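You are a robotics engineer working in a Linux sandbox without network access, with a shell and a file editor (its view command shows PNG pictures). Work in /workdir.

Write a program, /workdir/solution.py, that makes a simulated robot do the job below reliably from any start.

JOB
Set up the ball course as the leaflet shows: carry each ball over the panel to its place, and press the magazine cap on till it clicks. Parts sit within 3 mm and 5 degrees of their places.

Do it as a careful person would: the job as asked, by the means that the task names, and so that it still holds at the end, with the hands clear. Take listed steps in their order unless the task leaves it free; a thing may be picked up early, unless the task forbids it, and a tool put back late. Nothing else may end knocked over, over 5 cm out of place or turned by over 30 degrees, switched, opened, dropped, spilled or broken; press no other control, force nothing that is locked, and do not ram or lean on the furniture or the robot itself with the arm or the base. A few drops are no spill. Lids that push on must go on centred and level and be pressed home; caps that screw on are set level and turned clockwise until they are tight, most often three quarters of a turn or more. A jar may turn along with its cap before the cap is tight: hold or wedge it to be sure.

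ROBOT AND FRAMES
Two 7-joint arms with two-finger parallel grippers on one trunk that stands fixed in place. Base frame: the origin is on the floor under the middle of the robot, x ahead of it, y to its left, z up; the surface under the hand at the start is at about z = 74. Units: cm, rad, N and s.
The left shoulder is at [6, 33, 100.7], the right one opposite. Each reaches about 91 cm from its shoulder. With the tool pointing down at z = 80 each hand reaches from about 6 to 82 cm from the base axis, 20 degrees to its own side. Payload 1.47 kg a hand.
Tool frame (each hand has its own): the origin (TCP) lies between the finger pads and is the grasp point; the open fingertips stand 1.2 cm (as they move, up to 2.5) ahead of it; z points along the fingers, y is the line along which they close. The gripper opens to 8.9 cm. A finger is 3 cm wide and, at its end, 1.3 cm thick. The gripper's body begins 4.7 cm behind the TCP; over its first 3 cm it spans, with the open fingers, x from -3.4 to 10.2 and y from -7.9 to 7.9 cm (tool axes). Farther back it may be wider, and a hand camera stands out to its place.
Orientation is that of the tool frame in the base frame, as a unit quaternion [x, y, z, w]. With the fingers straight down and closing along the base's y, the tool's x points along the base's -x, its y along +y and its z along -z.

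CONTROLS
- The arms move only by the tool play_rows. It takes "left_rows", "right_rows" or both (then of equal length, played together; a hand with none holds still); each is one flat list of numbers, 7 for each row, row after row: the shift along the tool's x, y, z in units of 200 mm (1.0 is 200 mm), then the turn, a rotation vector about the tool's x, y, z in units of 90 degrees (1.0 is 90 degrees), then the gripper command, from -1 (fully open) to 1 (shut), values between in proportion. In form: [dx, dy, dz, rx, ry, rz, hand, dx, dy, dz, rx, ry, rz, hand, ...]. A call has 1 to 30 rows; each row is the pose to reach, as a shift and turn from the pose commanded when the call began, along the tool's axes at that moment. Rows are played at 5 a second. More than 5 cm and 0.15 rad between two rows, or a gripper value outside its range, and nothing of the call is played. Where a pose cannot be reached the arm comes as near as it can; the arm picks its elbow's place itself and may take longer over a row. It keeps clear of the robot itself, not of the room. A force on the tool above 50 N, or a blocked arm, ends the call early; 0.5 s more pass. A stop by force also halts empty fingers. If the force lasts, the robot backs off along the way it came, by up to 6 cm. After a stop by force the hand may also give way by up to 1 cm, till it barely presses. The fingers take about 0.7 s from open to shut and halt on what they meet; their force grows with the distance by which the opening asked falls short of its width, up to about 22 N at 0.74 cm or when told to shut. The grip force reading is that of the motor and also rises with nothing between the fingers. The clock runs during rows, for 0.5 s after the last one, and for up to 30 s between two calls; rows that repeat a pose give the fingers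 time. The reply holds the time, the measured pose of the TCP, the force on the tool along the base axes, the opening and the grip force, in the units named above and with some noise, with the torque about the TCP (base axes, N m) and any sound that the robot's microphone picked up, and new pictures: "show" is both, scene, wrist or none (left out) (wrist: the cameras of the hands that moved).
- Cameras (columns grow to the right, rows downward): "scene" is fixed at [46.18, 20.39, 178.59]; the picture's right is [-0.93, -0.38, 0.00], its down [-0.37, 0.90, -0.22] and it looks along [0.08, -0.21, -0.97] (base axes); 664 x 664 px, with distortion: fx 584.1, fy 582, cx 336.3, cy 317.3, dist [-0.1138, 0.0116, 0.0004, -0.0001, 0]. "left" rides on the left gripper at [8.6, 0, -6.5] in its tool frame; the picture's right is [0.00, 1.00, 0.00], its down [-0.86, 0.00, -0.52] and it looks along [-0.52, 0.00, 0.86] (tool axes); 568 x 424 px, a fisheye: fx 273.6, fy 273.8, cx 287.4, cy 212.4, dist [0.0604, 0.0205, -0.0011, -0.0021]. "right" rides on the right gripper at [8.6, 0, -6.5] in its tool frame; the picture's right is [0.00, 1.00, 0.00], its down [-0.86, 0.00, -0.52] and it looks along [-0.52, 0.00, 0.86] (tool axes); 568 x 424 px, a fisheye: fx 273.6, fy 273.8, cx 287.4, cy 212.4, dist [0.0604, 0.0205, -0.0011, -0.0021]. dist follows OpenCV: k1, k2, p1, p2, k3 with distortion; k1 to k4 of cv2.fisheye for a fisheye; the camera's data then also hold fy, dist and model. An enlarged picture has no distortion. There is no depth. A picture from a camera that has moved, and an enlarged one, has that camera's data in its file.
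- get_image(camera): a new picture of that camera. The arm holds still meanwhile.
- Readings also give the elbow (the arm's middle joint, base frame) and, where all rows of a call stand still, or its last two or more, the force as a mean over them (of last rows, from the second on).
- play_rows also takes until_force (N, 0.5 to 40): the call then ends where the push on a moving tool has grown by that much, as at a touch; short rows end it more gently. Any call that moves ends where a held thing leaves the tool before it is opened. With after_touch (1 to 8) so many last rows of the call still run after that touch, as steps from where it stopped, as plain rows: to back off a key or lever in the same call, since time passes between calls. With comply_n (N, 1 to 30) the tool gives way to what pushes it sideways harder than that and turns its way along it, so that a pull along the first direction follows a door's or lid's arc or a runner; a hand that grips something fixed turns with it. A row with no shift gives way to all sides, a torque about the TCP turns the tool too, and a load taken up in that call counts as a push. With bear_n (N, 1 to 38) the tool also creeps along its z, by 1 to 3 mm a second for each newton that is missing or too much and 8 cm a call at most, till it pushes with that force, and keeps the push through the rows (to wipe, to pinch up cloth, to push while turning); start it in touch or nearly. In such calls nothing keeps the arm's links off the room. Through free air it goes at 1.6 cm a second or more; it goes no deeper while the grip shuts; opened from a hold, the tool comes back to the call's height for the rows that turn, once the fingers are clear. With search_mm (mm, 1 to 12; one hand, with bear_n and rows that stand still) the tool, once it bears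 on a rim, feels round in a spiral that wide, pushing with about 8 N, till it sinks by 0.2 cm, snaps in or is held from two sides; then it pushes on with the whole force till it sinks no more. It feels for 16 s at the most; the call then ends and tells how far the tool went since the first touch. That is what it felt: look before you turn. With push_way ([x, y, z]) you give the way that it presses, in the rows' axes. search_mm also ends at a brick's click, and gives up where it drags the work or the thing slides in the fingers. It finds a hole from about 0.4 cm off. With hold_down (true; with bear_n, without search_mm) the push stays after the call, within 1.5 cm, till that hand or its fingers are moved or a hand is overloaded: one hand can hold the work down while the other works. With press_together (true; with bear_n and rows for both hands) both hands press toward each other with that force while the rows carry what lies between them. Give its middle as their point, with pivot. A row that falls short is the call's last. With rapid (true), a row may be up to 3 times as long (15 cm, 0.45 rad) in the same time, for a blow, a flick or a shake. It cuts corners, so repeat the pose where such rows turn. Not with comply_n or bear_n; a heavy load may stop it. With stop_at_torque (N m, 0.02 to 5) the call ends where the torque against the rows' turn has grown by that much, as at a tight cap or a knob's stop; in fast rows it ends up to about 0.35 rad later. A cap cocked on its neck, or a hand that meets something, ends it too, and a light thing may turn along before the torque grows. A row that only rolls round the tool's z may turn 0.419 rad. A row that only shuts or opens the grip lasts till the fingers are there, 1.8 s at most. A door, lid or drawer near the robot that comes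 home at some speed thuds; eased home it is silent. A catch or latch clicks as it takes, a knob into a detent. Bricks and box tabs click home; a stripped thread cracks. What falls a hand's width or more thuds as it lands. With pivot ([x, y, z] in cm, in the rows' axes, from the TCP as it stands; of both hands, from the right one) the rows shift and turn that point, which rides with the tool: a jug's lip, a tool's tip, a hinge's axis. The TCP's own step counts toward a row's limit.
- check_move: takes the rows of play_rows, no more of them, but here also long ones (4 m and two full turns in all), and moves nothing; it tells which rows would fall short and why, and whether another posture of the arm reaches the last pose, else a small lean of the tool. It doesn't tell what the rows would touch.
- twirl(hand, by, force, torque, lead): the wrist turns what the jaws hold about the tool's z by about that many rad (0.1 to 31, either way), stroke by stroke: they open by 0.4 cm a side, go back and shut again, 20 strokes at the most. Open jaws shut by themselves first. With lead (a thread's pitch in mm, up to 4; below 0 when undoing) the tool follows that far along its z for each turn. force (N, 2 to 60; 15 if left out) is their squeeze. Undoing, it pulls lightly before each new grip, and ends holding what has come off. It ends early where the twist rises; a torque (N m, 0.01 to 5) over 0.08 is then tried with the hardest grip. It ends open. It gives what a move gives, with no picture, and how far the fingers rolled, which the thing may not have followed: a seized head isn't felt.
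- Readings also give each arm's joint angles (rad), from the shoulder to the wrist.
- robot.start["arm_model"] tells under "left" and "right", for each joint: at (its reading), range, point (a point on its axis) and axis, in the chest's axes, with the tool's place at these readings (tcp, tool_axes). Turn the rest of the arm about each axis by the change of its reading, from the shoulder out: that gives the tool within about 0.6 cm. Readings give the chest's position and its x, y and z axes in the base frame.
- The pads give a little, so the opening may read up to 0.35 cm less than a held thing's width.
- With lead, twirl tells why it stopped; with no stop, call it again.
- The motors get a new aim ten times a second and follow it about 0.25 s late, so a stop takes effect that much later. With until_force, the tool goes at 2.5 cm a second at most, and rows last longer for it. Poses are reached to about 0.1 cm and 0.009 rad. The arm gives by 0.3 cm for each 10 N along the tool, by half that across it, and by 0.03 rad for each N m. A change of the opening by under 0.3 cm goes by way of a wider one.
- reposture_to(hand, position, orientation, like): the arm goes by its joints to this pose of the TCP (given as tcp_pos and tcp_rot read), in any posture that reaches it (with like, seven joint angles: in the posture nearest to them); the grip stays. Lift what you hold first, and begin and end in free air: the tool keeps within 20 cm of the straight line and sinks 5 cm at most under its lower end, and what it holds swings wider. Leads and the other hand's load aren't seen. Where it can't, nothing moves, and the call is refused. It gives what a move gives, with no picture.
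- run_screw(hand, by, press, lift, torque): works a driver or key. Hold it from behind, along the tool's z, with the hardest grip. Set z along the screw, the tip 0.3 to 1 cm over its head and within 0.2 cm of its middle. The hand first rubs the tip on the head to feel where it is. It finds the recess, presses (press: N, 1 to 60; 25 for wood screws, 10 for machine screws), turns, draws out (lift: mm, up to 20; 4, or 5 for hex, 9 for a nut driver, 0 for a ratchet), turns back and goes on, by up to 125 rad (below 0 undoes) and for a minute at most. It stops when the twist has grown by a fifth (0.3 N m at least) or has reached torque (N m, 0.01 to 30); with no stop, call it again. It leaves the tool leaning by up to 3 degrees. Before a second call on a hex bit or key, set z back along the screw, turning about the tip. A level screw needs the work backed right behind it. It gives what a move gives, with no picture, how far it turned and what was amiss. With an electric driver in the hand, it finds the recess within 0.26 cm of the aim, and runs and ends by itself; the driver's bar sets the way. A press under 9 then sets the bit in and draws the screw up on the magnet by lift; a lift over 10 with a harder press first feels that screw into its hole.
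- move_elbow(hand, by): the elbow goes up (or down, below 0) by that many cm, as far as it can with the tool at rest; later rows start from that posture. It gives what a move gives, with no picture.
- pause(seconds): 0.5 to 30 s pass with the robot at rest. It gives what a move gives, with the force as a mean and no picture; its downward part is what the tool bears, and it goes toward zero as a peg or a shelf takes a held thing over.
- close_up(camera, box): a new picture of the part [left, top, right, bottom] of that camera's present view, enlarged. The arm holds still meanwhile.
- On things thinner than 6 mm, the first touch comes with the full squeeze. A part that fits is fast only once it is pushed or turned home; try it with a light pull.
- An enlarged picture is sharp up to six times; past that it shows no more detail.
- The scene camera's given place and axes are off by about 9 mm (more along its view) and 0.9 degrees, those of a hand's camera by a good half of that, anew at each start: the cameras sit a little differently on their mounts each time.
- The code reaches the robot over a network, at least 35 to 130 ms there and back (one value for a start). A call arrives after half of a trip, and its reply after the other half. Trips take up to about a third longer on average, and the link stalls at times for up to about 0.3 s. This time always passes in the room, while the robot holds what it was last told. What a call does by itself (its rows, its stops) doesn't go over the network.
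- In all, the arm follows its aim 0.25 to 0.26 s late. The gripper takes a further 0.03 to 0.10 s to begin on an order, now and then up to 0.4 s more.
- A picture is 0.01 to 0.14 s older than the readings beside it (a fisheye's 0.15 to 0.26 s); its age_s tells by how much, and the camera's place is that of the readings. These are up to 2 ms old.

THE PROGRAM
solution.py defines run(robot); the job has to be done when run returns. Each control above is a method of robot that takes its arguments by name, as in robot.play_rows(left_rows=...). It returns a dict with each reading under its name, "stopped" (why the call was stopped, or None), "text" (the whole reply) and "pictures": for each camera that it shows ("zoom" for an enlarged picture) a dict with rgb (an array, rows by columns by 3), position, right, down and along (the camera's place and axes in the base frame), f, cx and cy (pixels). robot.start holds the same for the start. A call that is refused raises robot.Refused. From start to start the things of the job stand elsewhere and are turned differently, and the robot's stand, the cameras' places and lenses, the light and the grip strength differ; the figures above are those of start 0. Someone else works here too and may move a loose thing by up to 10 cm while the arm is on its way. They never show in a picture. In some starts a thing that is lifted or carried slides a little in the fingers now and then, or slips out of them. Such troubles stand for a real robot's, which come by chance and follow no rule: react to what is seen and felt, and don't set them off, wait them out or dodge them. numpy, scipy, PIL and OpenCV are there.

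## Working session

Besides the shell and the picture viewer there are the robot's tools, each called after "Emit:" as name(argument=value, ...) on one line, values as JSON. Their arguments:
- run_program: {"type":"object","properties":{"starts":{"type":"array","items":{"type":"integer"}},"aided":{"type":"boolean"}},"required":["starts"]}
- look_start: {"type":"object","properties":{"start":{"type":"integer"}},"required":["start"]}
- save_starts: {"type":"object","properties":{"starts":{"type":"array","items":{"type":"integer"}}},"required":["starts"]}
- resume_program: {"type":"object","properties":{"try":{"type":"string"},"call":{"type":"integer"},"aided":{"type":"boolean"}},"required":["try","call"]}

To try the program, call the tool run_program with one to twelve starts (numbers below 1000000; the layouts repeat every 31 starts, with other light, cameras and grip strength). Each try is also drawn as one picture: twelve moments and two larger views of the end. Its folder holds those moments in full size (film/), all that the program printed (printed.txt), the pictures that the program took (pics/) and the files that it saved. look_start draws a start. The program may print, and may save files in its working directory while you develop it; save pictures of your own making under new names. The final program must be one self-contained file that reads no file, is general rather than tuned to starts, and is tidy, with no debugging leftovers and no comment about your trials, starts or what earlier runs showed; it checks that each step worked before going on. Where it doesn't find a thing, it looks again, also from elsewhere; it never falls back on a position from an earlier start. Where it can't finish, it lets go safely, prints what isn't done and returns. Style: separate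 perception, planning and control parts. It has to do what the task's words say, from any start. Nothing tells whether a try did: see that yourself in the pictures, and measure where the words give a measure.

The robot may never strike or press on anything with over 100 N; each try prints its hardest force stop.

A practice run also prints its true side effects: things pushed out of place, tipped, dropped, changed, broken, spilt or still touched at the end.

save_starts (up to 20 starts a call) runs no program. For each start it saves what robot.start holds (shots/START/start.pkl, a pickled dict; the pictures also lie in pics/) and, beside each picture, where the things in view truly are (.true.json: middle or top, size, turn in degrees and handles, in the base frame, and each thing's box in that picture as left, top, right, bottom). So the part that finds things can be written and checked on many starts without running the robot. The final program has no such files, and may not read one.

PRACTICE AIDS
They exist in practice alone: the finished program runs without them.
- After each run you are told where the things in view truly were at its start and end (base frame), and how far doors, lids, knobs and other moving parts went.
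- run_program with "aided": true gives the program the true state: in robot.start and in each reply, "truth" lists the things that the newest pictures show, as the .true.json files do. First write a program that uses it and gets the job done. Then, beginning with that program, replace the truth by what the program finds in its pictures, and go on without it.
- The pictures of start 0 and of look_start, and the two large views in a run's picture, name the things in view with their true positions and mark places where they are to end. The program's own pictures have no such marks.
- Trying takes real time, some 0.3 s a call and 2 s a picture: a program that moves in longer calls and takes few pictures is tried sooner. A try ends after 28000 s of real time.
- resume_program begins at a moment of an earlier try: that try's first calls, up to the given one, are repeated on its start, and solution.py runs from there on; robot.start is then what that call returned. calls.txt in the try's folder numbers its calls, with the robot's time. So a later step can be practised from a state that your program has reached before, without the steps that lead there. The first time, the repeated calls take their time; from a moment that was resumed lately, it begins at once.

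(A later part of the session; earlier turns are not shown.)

```bash
cd /workdir; cat src/e_kin.py src/f_plan.py
```

```text
# ======================================================================================
# Planning
# ======================================================================================

SHOULDERS = {"left": np.array([6, 33, 100.7]), "right": np.array([6, -33, 100.7])}
SIDES = {"left": 1, "right": -1}
DOWNWARD = np.diag([1.0, -1.0, -1.0])
WRIST_BACK, WRIST_OFFSET, ARM_SPAN = 24.7, 7.6, 63.5
MOST_TWIST = 125


def other(side):
    return "left" if side == "right" else "right"


def stance(position, yaw, tilt=0.0, roll=0.0):
    """A tool pose. The camera is on the yaw side; with tilt the fingers point that way, raising the camera."""
    return Pose(position, turn(Z, yaw) @ turn(X, roll) @ turn(Y, -tilt) @ DOWNWARD)


def stance_of(side, pose, twist=0.0):
    """Position, yaw, tilt and roll of a tool pose, with the yaw nearest to the given twist of the wrist."""
    yaw, roll, pitch = Rotation.from_matrix(pose.R @ DOWNWARD).as_euler("ZXY", degrees=True)
    about = azimuth(pose.p - SHOULDERS[side]) + twist
    return np.r_[pose.p, about + wrap(yaw - about), -pitch, roll]


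def wrist_of(side, position, axis):
    """Where the forearm ends when the arm is stretched toward a tool at this position with this z axis."""
    hub = position - WRIST_BACK * axis
    inward = SHOULDERS[side] - hub
    return hub + WRIST_OFFSET * unit(inward - (inward * axis).sum(-1, keepdims=True) * axis)


def reach_left(side, position, axis):
    """How many cm the arm has to spare there."""
    distance = np.linalg.norm(wrist_of(side, position, axis) - SHOULDERS[side], axis=-1)
    return np.minimum(ARM_SPAN - distance, distance - 13)


def drawn_in(side, pose):
    """The pose, brought toward the shoulder as far as it takes to reach it."""
    inward = unit((SHOULDERS[side] - pose.p) * [1, 1, 0])
    for _ in range(40):
        if reach_left(side, pose.p, pose.axis) > 1:
            break
        pose = pose.shifted(inward)
    return pose


def leaned(side, pose):
    """The pose, leaned away from the shoulder as far as it takes to reach it."""
    lean = turn(unit(np.cross(pose.p - SHOULDERS[side], Z)), 1)
    for _ in range(30):
        if reach_left(side, pose.p, pose.axis) > 0.5:
            break
        pose = Pose(pose.p, lean @ pose.R)
    return drawn_in(side, pose) if reach_left(side, pose.p, pose.axis) < 0 else pose


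def viewpoint(target, yaw, tilt, distance):
    """The tool pose from which the hand's camera faces the target."""
    camera = stance((0, 0, 0), yaw, tilt) @ CAMERA_MOUNT
    return stance(target - distance * camera.axis - camera.p, yaw, tilt)


def parking(side):
    return stance((30, 46 * SIDES[side], 110), 0, 10)


def sweep(corners, step, swing):
    """Poses through a list of stances, at most `step` cm and `swing` degrees apart, slowing down at each."""
    stances = []
    for a, b in zip(corners, corners[1:]):
        effort = max(np.linalg.norm(b[:3] - a[:3]) / step, abs(b[3:] - a[3:]).sum() / swing)
        if effort > 0.5:
            pace = np.r_[0.5, np.ones(int(np.ceil(effort)) - 1), 0.5]
            stances += [a + share * (b - a) for share in np.cumsum(pace) / pace.sum()]
        elif effort > 0.02:
            stances.append(b)
    return [stance(s[:3], *s[3:]) for s in stances or corners[-1:]]


class Seat(NamedTuple):
    """Where the hand is to leave a thing, how far above that it comes clear of its holder, and how hard to push it there."""
    thing: Thing
    pose: Pose
    depth: float
    push: float
    sides: tuple = tuple(SIDES)


def on_level(thing, pose):
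    return Seat(thing, pose, 0.6, 3.0) if isinstance(thing, Ball) else Seat(thing, pose, 2.0, 6.0)


class Step(NamedTuple):
    """A step of the leaflet: the thing's place on its carrier, and how far it is to fall there from the hand."""
    thing: Thing
    carrier: Thing
    place: Pose
    depth: float
    push: float
    fall: float = 0.0

    def target(self, table):
        return table.poses[self.carrier] @ self.place

    def seat(self, table):
        return Seat(self.thing, self.target(table) @ Pose(self.fall * Z), self.depth, self.push)

    def is_done(self, table, cm=0.35, degrees=4.5):
        known = self.thing in table.poses and self.carrier in table.poses
        return known and is_at(self.thing, table.poses[self.thing], self.target(table), cm, degrees)


def is_at(thing, pose, target, cm, degrees):
    lean = 0 if isinstance(thing, Ball) else angle_between(pose.axis, target.axis)
    return np.linalg.norm(pose(thing.middle) - target(thing.middle)) < cm and lean < degrees


def in_tube(ball, layer):
    height = (2 * layer + 1) * Ball.RADIUS
    return Step(ball, TUBE, Pose(height * Z), 0.6, 0.0, Tube.HEIGHT + 1.4 - height)


def on_stand(ball, stand):
    return Step(ball, stand, Pose((stand.height + np.sqrt(Ball.RADIUS ** 2 - Stand.HOLLOW ** 2)) * Z), 0.6, 3.0)


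def in_socket(thing, mouth, depth=Panel.SOCKET_DEPTH):
    return Step(thing, PANEL, Pose(mouth - depth * Z), depth, 8.0)


STEPS = (in_socket(PLATE, Panel.GUIDE_MOUTH, Panel.GUIDE_MOUTH[2] - Panel.TOP),
         in_socket(TUBE, Panel.TUBE_MOUTH),
         in_tube(BLACK, 0), in_tube(WHITE, 1), in_tube(RED, 2),
         Step(CAP, TUBE, Pose((Tube.HEIGHT - Cap.SKIRT) * Z), Cap.SKIRT, 20.0),
         in_socket(SHORT_STAND, Panel.NEAR_MOUTH), in_socket(TALL_STAND, Panel.FAR_MOUTH),
         on_stand(ORANGE, SHORT_STAND), on_stand(GREEN, TALL_STAND))


def open_steps(table):
    return [step for step in STEPS if not step.is_done(table)]


class Stop(NamedTuple):
    """A tool pose at which to take or leave a thing, how wide the fingers open there and how much room they have."""
    cost: float
    tool: Pose
    opening: float
    gap: float


class Transfer(NamedTuple):
    cost: float
    side: str
    width: float
    pick: Stop
    place: Stop

    @property
    def roomy(self):
        return self.pick.gap > 0.45


def spins(step):
    return [Pose(R=turn(Z, yaw)) for yaw in range(0, 360, step)]


class Hold(NamedTuple):
    """A tool pose in a thing's frame, the thing's width between the fingers there, and what speaks against it."""
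    tool: Pose
    width: float
    drawback: float


def hold(frame, width, bite, tilt=0.0, aside=0.0, drawback=0.0):
    """The hold from above a frame that has its origin `bite` cm behind the fingertips and `aside` cm off the pads' middle."""
    return Hold(frame @ stance(0 * Z, 0, tilt) @ Pose((-aside, 0, bite - tip_reach(width))), width, drawback)


def by_top_edge(along, tilt=0.0):
    return hold(Pose((along, 0, Plate.HEIGHT - 1.2)), Plate.width, 1.8, tilt, drawback=0.4 * abs(along))


def holds_of(thing):
    """The ways to hold a thing, and the turns that leave the thing as it is."""
    tilts = (0, 7, 14, 21, 30, 40, 50, 60, 70, 80, 90, -10, -25, -45, -60, -75, -90)
    if isinstance(thing, Ball):
        return ([hold(Pose(), thing.width, 0.9)],
                [spin @ Pose(R=turn(Y, -tilt) @ turn(X, roll)) for spin in spins(10)
                 for tilt in (0, 6, 12, 18, 25, 32, 40, -10) for roll in (0, -11, 11)])
    if thing is PLATE:
        pinches = [by_top_edge(along, tilt) for along in (0, 2.5, -2.5) for tilt in (0, 10, 20, -10, -20)]
        spans = [hold(Pose((along, 0, thing.HEIGHT / 2), turn(X, roll)), thing.HEIGHT, bite, drawback=3 - 20 * bite)
                 for along in (3.2, -3.2, 4.6, -4.6, 1.8, -1.8) for roll in (90, -90) for bite in (0.15, 0.0)]
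        return pinches + spans, spins(180)
    if thing is CAP:
        return [hold(Pose((0.35 + 0.85 * np.sin(np.radians(abs(tilt)))) * Z), thing.width, 0, tilt, -0.7 * np.clip(tilt / 15, -1, 1))
                for tilt in (0, 6, 12, 18, 24, 30, 36, -8, -16)], spins(10)
    if thing is TUBE:
        return [hold(Pose((thing.HEIGHT - 1.8) * Z), thing.width, 1.6, tilt) for tilt in tilts], spins(10)
    by_cup = [hold(Pose(thing.handle), thing.width, 1.3, tilt) for tilt in tilts]
    by_rim = [hold(Pose(thing.handle, turn(X, roll)), thing.CUP_HEIGHT, -0.95, drawback=3.0) for roll in (90, -90)]
    return by_cup + by_rim, spins(10)


def forearm(side, tool):
    wrist = wrist_of(side, tool.p, tool.axis)
    return cylinder(5.5, (-4, 25)).placed(Pose(wrist, aligning(Z, SHOULDERS[side] - wrist)))


def raised(tool, body, level):
    return tool.shifted(max(0.0, level - lowest(tool, body)) * Z)


class Room:
    """What the hand has to keep clear of. At CRUISE it clears whatever may stand loose on the table."""
    CRUISE = TABLE + 15.0
    FAR = 2.0

    def __init__(self, table, without=None, more=()):
        self.clouds = [pose(thing.skin) for thing, pose in table.poses.items() if thing is not without] + list(more)
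        self.lows, self.highs = np.array([(cloud.min(0), cloud.max(0)) for cloud in self.clouds]).swapaxes(0, 1)

    def gaps(self, side, tool, body):
        """How far the body (a list of solids in the tool's frame) and the forearm keep from the table and each thing."""
        return self.gaps_of([part.placed(tool) for part in body] + [forearm(side, tool)])

    def gaps_of(self, all_solids):
        gaps = np.full(len(self.clouds) + 1, self.FAR)
        for solids in all_solids:
            low, high = solids.bounds()
            gaps[-1] = min(gaps[-1], 2 * (low[2] - TABLE))
            low, high = low - self.FAR, high + self.FAR
            for i in np.flatnonzero(((self.highs > low) & (self.lows < high)).all(1)):
                near = self.clouds[i][((self.clouds[i] > low) & (self.clouds[i] < high)).all(1)]
                gaps[i] = solids.distance(near).min(initial=gaps[i])
        return gaps

    def flight(self, side, tools, body, level=CRUISE):
        """A clear route from the first tool pose to above the last one, by way of those between, at least at this level."""
        best = (-np.inf, None)
        for height in np.arange(level, self.CRUISE + 19, 1.5):
            route = [leaned(side, raised(tool, body, height)) for tool in tools]
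            samples = sweep([stance_of(side, tool) for tool in route], 3.0, 15.0)
            gap = min(self.gaps(side, tool, body).min() for tool in samples)
            if gap > best[0] + 0.1:
                best = gap, route
            if gap >= self.FAR:
                break
        return best[1]


def posture_costs(side, tools, rise):
    """How awkward each pose is for the arm, which must be able to rise from it; infinite where it cannot be taken."""
    position, axes = np.array([tool.p for tool in tools]), np.array([tool.R for tool in tools])
    spare = np.minimum(*(reach_left(side, position + lift * Z, axes[:, :, 2]) for lift in (0, rise)))
    outward, heading = position - SHOULDERS[side], np.cross(Z, axes[:, :, 1])
    twist = abs(wrap(np.degrees(np.arctan2(heading[:, 1], heading[:, 0]) - np.arctan2(outward[:, 1], outward[:, 0]))))
    tilt, roll = np.degrees(np.arccos(np.clip(-axes[:, 2, 2], -1, 1))), np.degrees(np.arcsin(ramp(abs(axes[:, 2, 1]), 0, 1)))
    costs = (1 - ramp(spare, 0.5, 5)) ** 2 + 1.5 * (twist / MOST_TWIST) ** 3 + tilt / 40 + roll / 15
    return np.where((spare > 0.5) & (twist < MOST_TWIST) & (tilt < 92) & (roll < 25), costs, np.inf)


def best_stop(room, side, tools, rise, openings, bound, drawbacks=0.0):
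    """The best of some tool poses, if it costs less than the bound."""
    best, costs = None, posture_costs(side, tools, rise) + drawbacks
    bodies = [[HAND_BODY, fingers(opening)] for _, opening in openings]
    for rank, i in enumerate(np.argsort(costs)):
        if costs[i] >= bound or best and rank > 50 * best.cost:
            break
        for (extra, opening), body in zip(openings, bodies):
            if costs[i] + extra < bound:
                gaps = room.gaps(side, tools[i], body)
                total = costs[i] + extra + 3 * ((1 - gaps / room.FAR) ** 2).sum()
                if gaps.min() > 0.15 and total < bound:
                    best, bound = Stop(total, tools[i], opening, gaps.min()), total - 0.1
    return best


def plan_transfer(table, seat, refused=(), any_roomy=False):
    """Chooses the arm and the tool poses that take a thing to its seat, or returns None.

    `refused` lists sides and tool poses that have turned out not to work.
    """
    thing, start = seat.thing, table.poses[seat.thing]
    room, (holds, turns), best = Room(table, thing), holds_of(thing), None
    lifting_gap = room.gaps_of([thing.solids.placed(start.shifted(3.5 * Z))]).min()
    if isinstance(thing, Ball):
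        start = Pose(start.p)

    def stop(side, pose, way, rise, openings, bound, drawback=0.0):
        tools = [pose @ spin @ way for spin in turns]
        failed = [any(side == s and tool.near(other, 1.0, 20) for s, other in refused) for tool in tools]
        return best_stop(room, side, tools, rise, openings, bound, drawback + np.where(failed, np.inf, 0.0))

    for (way, width, drawback), side in itertools.product(holds, seat.sides):
        bound, (narrow, usual, wide) = best.cost if best else 30.0, np.minimum(width + np.array([1.2, 1.5, 2.4]), OPEN)
        pick = stop(side, start, way, 4.0, [(0, wide), (0.8, narrow)], bound, drawback)
        place = pick and stop(side, seat.pose, way, seat.depth + 2, [(0, usual)], bound - pick.cost)
        if place:
            best = Transfer(pick.cost + place.cost, side, width, pick._replace(gap=min(pick.gap, lifting_gap)), place)
            if any_roomy and best.roomy:
                break
    return best


def plan_meeting(table, refused):
    """The seat in mid-air where a hand best holds the fallen plate, its top edge toward the other hand."""
    seats = [Seat(PLATE, Pose((46, 0, 100), turn(X, 90 * sign)) @ Pose(-PLATE.middle), 0.0, 0.0, (side,)) for side, sign in SIDES.items()]
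    return min(seats, key=lambda seat: plan.cost if (plan := plan_transfer(table, seat, refused)) else np.inf)


def plan_takeover(plate, holder):
    """The tool pose that takes the plate by its top edge, beside the fingers of the hand at `holder`."""
    tools = [plate @ spin @ by_top_edge(along).tool for spin in spins(180) for along in (2.5, -2.5)]
    return max(tools, key=lambda tool: np.linalg.norm(tool.p - holder.p) + tool.R[:, 0] @ holder.R[:, 0])


def will_have_room(table, step, refused):
    """Tells whether the hand will get at the step's thing easily once the steps before it are done."""
    for earlier in itertools.takewhile(lambda other_step: other_step is not step, STEPS):
        if not earlier.is_done(table):
            table = table.with_thing(earlier.thing, earlier.target(table))
    plan = plan_transfer(table, step.seat(table), refused, any_roomy=True)
    return plan is not None and plan.roomy


def free_spots(table, thing, radius):
    """A few places on the bare table, beside or in front of the panel, that lie that far from everything else."""
    spots = table.panel(grid(np.arange(radius - 23, 7, 2), np.arange(-44, 39, 2), [0]))
    room = np.minimum(table.solids(without=[thing]).distance(spots + Z), 10) - 0.01 * abs(spots[:, 1])
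    chosen = []
    for spot in spots[np.argsort(-room)][:np.count_nonzero(room > radius)]:
        if len(chosen) < 3 and all(np.linalg.norm(spot - taken) > 15 for taken in chosen):
            chosen.append(spot)
    return chosen


def stopovers(table, thing, refused):
    """Seats on the bare table that a hand can take the thing to: upright, or if it lies, also lying another way round."""
    lying = is_lying(thing, table.poses[thing])
    poses = [thing.rests[0][0].shifted(spot) for spot in free_spots(table, thing, 5)]
    poses += [rest.shifted(spot) for spot in free_spots(table, thing, 8) for rest in thing.rests[-1][::6] if lying]
    for seat in (on_level(thing, pose) for pose in poses):
        plan = plan_transfer(table, seat, refused, any_roomy=True)
        if plan and (plan.roomy or lying):
            yield seat


def plan_clearing(table, refused):
    """A seat on the bare table for a thing that would be hard to get at when its turn comes, or that is in another's way."""
    steps = [step for step in STEPS if step.thing in table.poses and not step.is_done(table, 2.0, 20)]
    for number, step in enumerate(steps):
        if will_have_room(table, step, refused):
            continue
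        for mover in steps[number:]:
            if mover.thing is not PLATE and table.poses[mover.thing].near(table.poses[step.thing], 14, 360):
                for seat in stopovers(table, mover.thing, refused):
                    after = table.with_thing(mover.thing, seat.pose)
                    if all(will_have_room(after, helped, refused) for helped in (step, mover)):
                        return seat
    return None


def plan_watch(table, side, seat, holder):
    """Where the free hand stands to see a thing from the side while the other hand, at `holder`, seats it. May be None."""
    arm = join([join([HAND_BODY, fingers(seat.thing.width)]).placed(holder), forearm(other(side), holder)])
    room = Room(table, more=[arm._replace(half=arm.half + 4.0).skin(3.0)])
    screens, points = join([table.solids(without=[TUBE]), arm]), seat.pose(seat.thing.skin[::7]) + 0.5 * seat.depth * Z
    tools, drawbacks = [], []
    for bearing, slant in itertools.product(range(0, 360, 15), (52, 62)):
        sight, facing = turn(Z, bearing) @ turn(Y, -slant) @ -Z, stance((0, 0, 0), bearing, slant + 9)
        tool = raised(facing.shifted(points.mean(0) - 30 * sight - facing(CAMERA_MOUNT.p)), [HAND_BODY, fingers(OPEN)], Room.CRUISE)
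        hidden = screens.hides(points, tool(CAMERA_MOUNT.p)).mean()
        tools.append(tool)
        drawbacks.append(4 * hidden + 3 * (1 - abs(sight @ holder.R[:, 1])))
    stop = best_stop(room, side, tools, 0.0, [(0, OPEN)], 30.0, np.array(drawbacks))
    return stop and stop.tool


def plan_press(table):
    """The arm, and the tool pose that sets its shut fingertips on the middle of the cap."""
    top, room = table.poses[CAP](Cap.HEIGHT * Z), Room(table, CAP)
    tools = [stance(top, yaw, tilt) @ Pose((1.55 if tilt else 0, 0, -tip_reach(0)))
             for yaw in range(0, 360, 15) for tilt in (0, 8, 16, 24, 32)]
    stops = {side: best_stop(room, side, tools, 3.0, [(0, 0.0)], 30.0) for side in SIDES}
    side = min(SIDES, key=lambda side: stops[side].cost if stops[side] else np.inf)
    return side, stops[side]


def clamped(thing, grip):
    """The pose in the tool frame that the closing fingers give a thing: centred and square between the pads."""
    if not isinstance(thing, Ball):
        normal = grip.R[:, 1] if thing is PLATE and abs(grip.R[1, 1]) > 0.7 else grip.axis
        grip = Pose(R=aligning(normal, normal * (Y if abs(normal[1]) > 0.7 else X + Z))) @ grip
    return grip.shifted(-grip(thing.handle) * Y)


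def following(thing, tool, before, after):
    """The tool pose that stands to the thing at `after` as the given one did at `before`, turned no more than need be."""
    return squared_up(thing, tool, tool.inverse() @ before, after)


def squared_up(thing, tool, grip, goal):
    """The tool pose nearest to the given one that puts the held thing at the goal."""
    held = tool @ grip
    if isinstance(thing, Ball):
        correction = np.eye(3)
    elif thing is PLATE:
        correction = max((goal.R @ spin.R @ held.R.T for spin in spins(180)), key=np.trace)
    else:
        correction = aligning(held.axis, goal.axis)
    return Pose(goal.p - correction @ tool.R @ grip.p, correction @ tool.R)


def plan_place(table, seat, side, grip, planned):
    """Where the tool has to be to seat a thing as it now sits in the fingers, or None. The planned stop is kept if it still does."""
    room, openings = Room(table, seat.thing), [(0, planned.opening)]
    kept = squared_up(seat.thing, planned.tool, grip, seat.pose)
    if reach_left(side, kept.p + seat.depth * Z, kept.axis) > -0.3 and room.gaps(side, kept, [HAND_BODY, fingers(planned.opening)]).min() > 0:
        return planned._replace(tool=kept)
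    way = Pose(-grip.p @ DOWNWARD, DOWNWARD) if isinstance(seat.thing, Ball) else grip.inverse()
    return best_stop(room, side, [seat.pose @ spin @ way for spin in holds_of(seat.thing)[1]], seat.depth + 1, openings, 30.0)


def corner_first(depth):
    """Poses of the plate, from its seat, that lead it into the guides: one corner goes in and leans on its guide, then the other."""
    corner, lean = -6 * X, turn(Y, -4)
    path = [Pose(corner + (x, 0, depth + z), lean) @ Pose(-corner) for x, z in ((0.17, 0.4), (0.17, -0.5), (-0.16, -0.5), (-0.12, -1.3))]
    return path + [Pose((depth - 1.3) * Z)]
```

```bash
cd /workdir; cat src/g_control.py src/d_find.py
```

```text
# ======================================================================================
# Control
# ======================================================================================

class Setback(Exception):
    """Something did not go as planned; the step may be tried again."""


class Rig:
    """The robot's arms and cameras, with their latest readings."""
    PACES = {"quick": (9.0, 18.0), "steady": (2.5, 6.0), "slow": (2.0, 4.0), "feel": (0.45, 1.5), "creep": (0.15, 1.0)}

    def __init__(self, robot):
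        self.robot, self.readings = robot, dict(robot.start)
        self.cameras = {name: Camera(name) for name in ("scene", *SIDES)}
        self.asked_opening = dict.fromkeys(SIDES, OPEN)
        self.clicks = 0

    def tool(self, side):
        return Pose(self.readings[side + "_tcp_pos"], Rotation.from_quat(self.readings[side + "_tcp_rot"]).as_matrix())

    def opening(self, side):
        return self.readings[side + "_opening"]

    def force(self, side):
        return np.array(self.readings[side + "_ft_force"])

    def stance(self, side):
        return stance_of(side, self.tool(side), SIDES[side] * np.degrees(self.readings[side + "_joint angles"][6]))

    def view(self, camera, picture):
        if camera in SIDES:
            other_hand = [part.placed(self.tool(other(camera))) for part in (HAND_BODY, fingers(self.opening(other(camera))))]
            return View(picture, self.cameras[camera], self.tool(camera), self.opening(camera), other_hand)
        return View(picture, self.cameras[camera])

    def start_views(self):
        return [self.view(name, picture) for name, picture in self.robot.start["pictures"].items()]

    def look(self, camera):
        return self.view(camera, self.robot.get_image(camera=camera)["pictures"][camera])

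    def close_up(self, side, points, margin=1.0):
        """An enlarged view of the points from a hand's camera."""
        eye = self.tool(side) @ CAMERA_MOUNT
        wide = View({**self.robot.start["pictures"][side], "position": eye.p, **dict(zip(("right", "down", "along"), eye.R.T))}, Camera(side))
        pixels = wide.project(points)
        half = np.clip(np.ptp(pixels, axis=0).max() / 2 + margin * wide.scale_at(points.mean(0)), 48, 170)
        middle = np.clip((pixels.min(0) + pixels.max(0)) / 2, half, wide.size - half)
        frame = [int(edge) for edge in (*(middle - half), *(middle + half))]
        return self.view(side, self.robot.close_up(camera=side, box=frame)["pictures"]["zoom"])

    def rows(self, steps):
        """The rows for poses that are given for each hand in its present tool frame."""
        length, rows = max(map(len, steps.values())), {}
        for side, poses in steps.items():
            grip = float(np.clip(1 - 2 * self.asked_opening[side] / OPEN, -1, 1))
            poses = poses + poses[-1:] * (length - len(poses))
            rows[side + "_rows"] = [float(v) for p in poses for v in (*p.p / 20, *rotvec(p.R) / (np.pi / 2), grip)]
        return rows

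    def can_follow(self, side, poses):
        """Tells whether the arm, as it stands now, would get through these poses."""
        path = sweep([self.stance(side)] + [stance_of(side, p) for p in poses], 40.0, 90.0)
        with suppress(self.robot.Refused):
            return "short" not in self.robot.check_move(**self.rows({side: [self.tool(side).inverse() @ p for p in path]}))["text"]
        return True

    def wrist_flipped(self, side):
        return self.readings[side + "_joint angles"][5] < 0

    def stretch(self, side):
        """Stretches the arm out high, where wound-up joints can turn back to the middle of their ranges."""
        pose = stance(SHOULDERS[side] + (66, 0, 34), 0, 77)
        with suppress(self.robot.Refused):
            self.readings.update(self.robot.reposture_to(hand=side, position=pose.p.tolist(), like=[0, 0, 0, 1.7, 0, 0.1, 0],
                                                         orientation=Rotation.from_matrix(pose.R).as_quat().tolist()))

    def play(self, steps, **options):
        try:
            reply = self.robot.play_rows(**self.rows(steps), **options)
        except self.robot.Refused as refusal:
            raise Setback(f"a move was refused ({refusal})") from refusal
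        self.readings.update(reply)
        self.clicks += any(word in str(reply.get("heard")) for word in ("click", "snap"))
        return reply

    def move(self, routes, pace="steady", rest=2, **options):
        """Takes each given hand through its list of poses and lets it come to rest. Returns the last reply."""
        paths = {side: sweep([self.stance(side)] + [stance_of(side, p) for p in poses], *self.PACES[pace])
                 for side, poses in routes.items()}
        paths = {side: poses + poses[-1:] * rest for side, poses in paths.items()}
        if pace == "quick":
            options["rapid"] = True
        while True:
            steps = {side: [self.tool(side).inverse() @ p for p in poses[:30]] for side, poses in paths.items()}
            overturned = [i for poses in steps.values() for i, p in enumerate(poses) if np.linalg.norm(rotvec(p.R)) > 2.8]
            count = max(1, min(overturned + [30]))
            reply = self.play({side: poses[:count] for side, poses in steps.items()}, **options)
            paths = {side: poses[count:] for side, poses in paths.items() if poses[count:]}
            if reply["stopped"] or not paths:
                return reply

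    def shift(self, shifts, pace, rest=2, **options):
        """Moves each given hand straight by a vector of the base frame, without turning it."""
        count = max(1, int(np.ceil(max(map(np.linalg.norm, shifts.values())) / self.PACES[pace][0])))
        shares = [*np.arange(1, count + 1) / count, *[1.0] * rest]
        if pace == "quick":
            options["rapid"] = True
        for first in range(0, len(shares), 30):
            begun = shares[first - 1] if first else 0.0
            reply = self.play({side: [Pose((share - begun) * shift @ self.tool(side).R) for share in shares[first:first + 30]]
                               for side, shift in shifts.items()}, **options)
            if reply["stopped"]:
                break
        return reply

    def set_fingers(self, side, opening):
        self.asked_opening[side] = opening
        return self.play({side: [Pose()] * 2})


HUES = {"red": (2, 14, 0.5), "orange": (27, 11, 0.55), "yellow": (53, 15, 0.35), "green": (136, 30, 0.4),
        "azure": (203, 12, 0.2), "blue": (224, 11, 0.38)}
COLOURS = (*HUES, "black", "white", "grey", "beige")


def colour_maps(view, panel):
    """For each pixel: how well it fits each colour, judged against the table's, and lastly whether it shows the room."""
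    if "colours" not in view.cache:
        points = panel(grid(np.arange(-20, 21, 1.5), np.arange(-45, 41, 1.5), [0]))
        points = points[PANEL.solids.placed(panel).distance(points) > 2]
        points = points[view.sees(points)]
        if len(points) > 250 or view.camera.table_colour is None:
            view.camera.table_colour = np.median(view.sample(view.smooth, view.project(points)[None])[0], axis=0)
        hue, saturation, value = cv2.split(cv2.cvtColor(view.smooth / np.float32(view.camera.table_colour), cv2.COLOR_RGB2HSV))
        bright = min(1.2, 240 / view.camera.table_colour.max())
        lit, neutral = ramp(value, 0.2, 0.35), 1 - ramp(saturation, 0.15, 0.3)
        maps = [(1 - ramp(abs(wrap(hue - middle)), 0.6 * width, 1.2 * width)) * ramp(saturation, 0.6 * least, 1.2 * least) * lit
                for middle, width, least in HUES.values()]
        maps += [1 - ramp(value, 0.3, 0.45), ramp(value, 0.3 + 0.7 * bright - 0.08, bright + 0.03) * neutral,
                 ramp(value, 0.3, 0.45) * (1 - ramp(value, 0.8, 0.95)) * neutral,
                 (1 - ramp(abs(hue - 42), 15, 30)) * ramp(saturation, 0.04, 0.1) * neutral * ramp(value, 0.4, 0.55) * (1 - ramp(value, 1.0, 1.1))]
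        room = view.room_mask()
        view.cache["colours"] = (255 * np.stack([*maps, np.ones_like(hue)], -1) * room[..., None]).astype(np.uint8)
    return view.cache["colours"]


def colours_at(views, panel, points):
    """The mean fit of each colour at the points, over the views that show them."""
    total = np.zeros((*points.shape[:-1], len(COLOURS) + 1), np.float32)
    for view in views:
        u, v = np.moveaxis(np.clip(view.project(points).round(), 0, view.size - 1).astype(int), -1, 0)
        total += colour_maps(view, panel)[v, u]
    return total[..., :-1] / np.maximum(total[..., -1:], 255 * min(2, len(views)))


class Sighting(NamedTuple):
    pose: Pose
    edges: float
    colours: float

    @property
    def score(self):
        return self.edges * max(self.colours, 0.1) ** 0.5

    @property
    def plausible(self):
        """Good enough where the thing is expected."""
        return self.edges > 0.45 or self.edges > 0.25 and self.colours > 0.6

    @property
    def sure(self):
        """Good enough where it is not."""
        return any(self.edges > edges and self.colours > colours for edges, colours in ((0.5, 0.25), (0.4, 0.5), (0.25, 0.7)))


class Table:
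    """Where everything was last seen. A thing in a hand, or one that is lost, has no entry."""

    def __init__(self, panel, poses=()):
        self.panel, self.poses = panel, {PANEL: panel, **dict(poses)}

    def solids(self, without=()):
        return join(thing.solids.placed(pose) for thing, pose in self.poses.items() if thing not in without)

    def with_thing(self, thing, pose):
        return Table(self.panel, {**self.poses, thing: pose})

    def levels(self, point):
        """The heights above the table at which a part may rest there: several near a rack's edge or if a rack is not known."""
        levels = [0.0]
        for carrier in (PANEL, PARTS_RACK, BALL_RACK):
            half = carrier.BASE.half[0]
            outside = (abs(self.poses[carrier].inverse()(point)) - half)[:2].max() if carrier in self.poses else 0.0
            if outside < -1.0:
                return [2 * half[2]]
            if outside < 1.0:
                levels.append(2 * half[2])
        return levels

    def crowded(self, thing, pose):
        """Tells whether the thing would stick deep in another one."""
        return self.solids(without=[thing]).distance(pose(thing.solids.centre)).min() < -0.1

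    def shows(self, thing, view):
        """Tells whether enough of the thing's edges would be in the view to miss it there."""
        pose = self.poses[thing]
        edges = visible_edges(thing, pose, view, self.solids(without=[thing, TUBE]))[0]
        return len(edges.point) > 0.6 * len(thing.outline(pose.inverse()(view.pose.p)).point)

    def examine(self, thing, guesses, views, slack, spread=ON_LEVEL, axes=(X, Y), reaches=None):
        """Fits the thing near the best of some poses, and tells how well its edges and colours show there."""
        blockers = self.solids(without=[thing, TUBE])
        trials = [slide_to_edges(thing, pose, views, blockers, slack, axes) for pose in guesses]
        reaches = reaches or (thing.reaches if all(view.plain for view in views) else (0.15, 0.12, 0.1, 0.08))
        pose, edges = fit(thing, max(trials, key=lambda trial: trial[0])[1], views, spread, reaches, blockers)
        colours = sum(weight * colours_at(views, self.panel, pose(points))[:, COLOURS.index(colour)].mean()
                      for colour, weight, points in thing.marks)
        return Sighting(pose, float(edges), float(colours))

    def examine_held(self, thing, grip, views):
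        """Like examine, for a thing between the fingers of the first view's hand.

        It may have slid along the pads and swung about their middle.
        """
        tool, pads = views[0].tool, Pose(tip_reach(views[0].opening) / 2 * Z)
        spread = Spread((0.5, 0.05, 0.5), (0.4, 4, 0.4), tool.R)
        kept = self.examine(thing, [tool @ grip], views, 0, spread)
        swings = (0,) if isinstance(thing, Ball) else (0, -3, 3, -6, 6, -10, 10, -14, 14, -19, 19, -25, 25)
        guesses = [tool @ pads @ Pose(R=turn(Y, swing)) @ pads.inverse() @ grip for swing in swings]
        slid = self.examine(thing, guesses, views, 1.3, spread, tool.R.T[::2])
        if max(kept.edges, slid.edges) < 0.65:
            farther = [guess.shifted(way * tool.axis) for guess in guesses for way in (-2.4, 2.4)]
            slid = max(slid, self.examine(thing, farther, views, 1.3, spread, tool.R.T[::2]), key=lambda sighting: sighting.edges)
        return slid if slid.edges > max(kept.edges + 0.1, 0.4) else kept

    def colour_of(self, view, points):
        """Tells black and red from a ball that is neither."""
        fits = dict(zip(COLOURS, colours_at([view], self.panel, points).mean(0)))
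        return "red" if fits["red"] > 0.4 else "black" if fits["black"] > 0.5 else "white"


def is_lying(thing, pose):
    return not isinstance(thing, Ball) and abs(pose.axis[2]) < 0.7


def propped(thing, pose):
    """Poses like this one, but with a side or an end of the thing resting on something."""
    lying = is_lying(thing, pose)
    if thing is PLATE:
        hinges = [turn(Z, yaw) @ pose.R[:, 0] for yaw in range(0, 180, 45 if lying else 180)]
    else:
        hinges = [unit(np.cross(pose.axis, Z))] if lying else []
    middle = Pose(pose(thing.middle))
    poses = [middle @ Pose(R=turn(hinge, pitch)) @ middle.inverse() @ pose for hinge in hinges for pitch in range(-40, 41, 8)]
    return [p.shifted((lowest(pose, [thing.solids]) - lowest(p, [thing.solids])) * Z) for p in poses]


class Search:
    """Seeks things in a patch of the table: first by their colours, level by level, then by their edges."""
    STEP = 0.5

    def __init__(self, table, views, middle, half):
        self.table, self.views, self.layers = table, views, {}
        x, y = (m + np.arange(-h, h + 0.01, self.STEP) for m, h in zip(middle, half))
        self.floor = grid(x, y, [TABLE]).reshape(len(x), len(y), 3)
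        self.on_panel = self.covered_by(PANEL.BASE.placed(table.panel))

    def covered_by(self, solids):
        return solids.distance(self.floor.reshape(-1, 3) + 0.25 * Z).reshape(self.floor.shape[:2]) < 0

    def open_floor(self):
        """Where a part can lie: in front of the wall, and not in the leaflet or the binder."""
        free = self.floor[..., 0] < 95
        for thing in {LEAFLET, BINDER} & set(self.table.poses):
            free &= ~self.covered_by(box(*np.transpose(thing.solids.bounds())).placed(self.table.poses[thing]))
        return free

    def layer(self, height):
        level = round(max(height, 0) / self.STEP)
        if level not in self.layers:
            colours = colours_at(self.views, self.table.panel, self.floor + level * self.STEP * Z)
            self.layers[level] = np.ascontiguousarray(np.moveaxis(colours, -1, 0))
        return self.layers[level]

    def colour_score(self, thing, rest):
        total, (rows, columns) = np.zeros(self.floor.shape[:2], np.float32), self.floor.shape[:2]
        for colour, weight, points in thing.marks:
            for x, y, z in rest(points):
                i, j = round(x / self.STEP), round(y / self.STEP)
                source = self.layer(z)[COLOURS.index(colour), max(i, 0):max(rows + i, 0), max(j, 0):max(columns + j, 0)]
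                total[max(-i, 0):, max(-j, 0):][:source.shape[0], :source.shape[1]] += weight / len(points) * source
        return total

    def guesses(self, thing, rests):
        """For a few places where the colours speak for the thing, the poses among these rests that suit them best."""
        scores = np.array([self.colour_score(thing, rest) * ~self.on_panel for rest in rests])
        if thing in PARTS and self.on_panel.any():
            scores += [self.colour_score(thing, rest.shifted(Panel.TOP * Z)) * self.on_panel for rest in rests]
        best, places = scores.max(0) * (self.open_floor() if thing in PARTS else 1), []
        tops = np.argwhere((best >= cv2.dilate(best, np.ones((9, 9)))) & (best > max(0.1, 0.3 * best.max())))
        for i, j in sorted(tops, key=lambda at: -best[tuple(at)])[:30]:
            window = np.s_[max(i - 4, 0):i + 5, max(j - 4, 0):j + 5]
            nearby, floor = scores[(..., *window)].reshape(len(rests), -1), self.floor[window].reshape(-1, 3)
            poses = [rests[k].shifted(floor[nearby[k].argmax()]) for k in np.argsort(-nearby.max(1))[:thing.trials]]
            if thing in PARTS:
                poses = [pose.shifted(level * Z) for pose in poses for level in self.table.levels(pose(thing.middle))]
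            if len(places) < 5 and not all(self.table.crowded(thing, pose) for pose in poses):
                places.append(poses)
        return places

    def sight(self, thing, poses):
        """Fits the thing near the best of the poses. With views enough, a part may also lean or sit a little higher."""
        level = self.table.examine(thing, poses, self.views, 2.42 if len(poses) < 6 else 1.54)
        if thing not in PARTS or len(self.views) < 3 or level.edges < 0.15:
            return level
        guesses = [level.pose, *propped(thing, level.pose)]
        free = self.table.examine(thing, guesses, self.views, 0.66, FREE, reaches=(0.9, 0.6, *thing.reaches))
        rise = lowest(free.pose, [thing.solids]) - lowest(level.pose, [thing.solids])
        best = free if free.edges > 1.2 * level.edges and -0.3 < rise < 1.0 else level
        if thing is PLATE and is_lying(thing, best.pose):
            return max(best, self.table.examine(thing, [best.pose @ Plate.UPSIDE_DOWN], self.views, 0), key=lambda s: s.colours)
        return best

    def find(self, thing, hints=()):
        """The thing's pose, or None where it does not show well enough. Hints are poses to try first."""
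        best = None
        seeds = (poses for rests in thing.rests for poses in self.guesses(thing, rests))
        for poses in itertools.chain(([hint] for hint in hints), seeds):
            sighting = self.sight(thing, poses)
            if sighting.sure and (best is None or sighting.score > best.score):
                best = sighting
            if best and best.edges > 0.6 and best.colours > 0.35:
                break
        return best and best.pose
```

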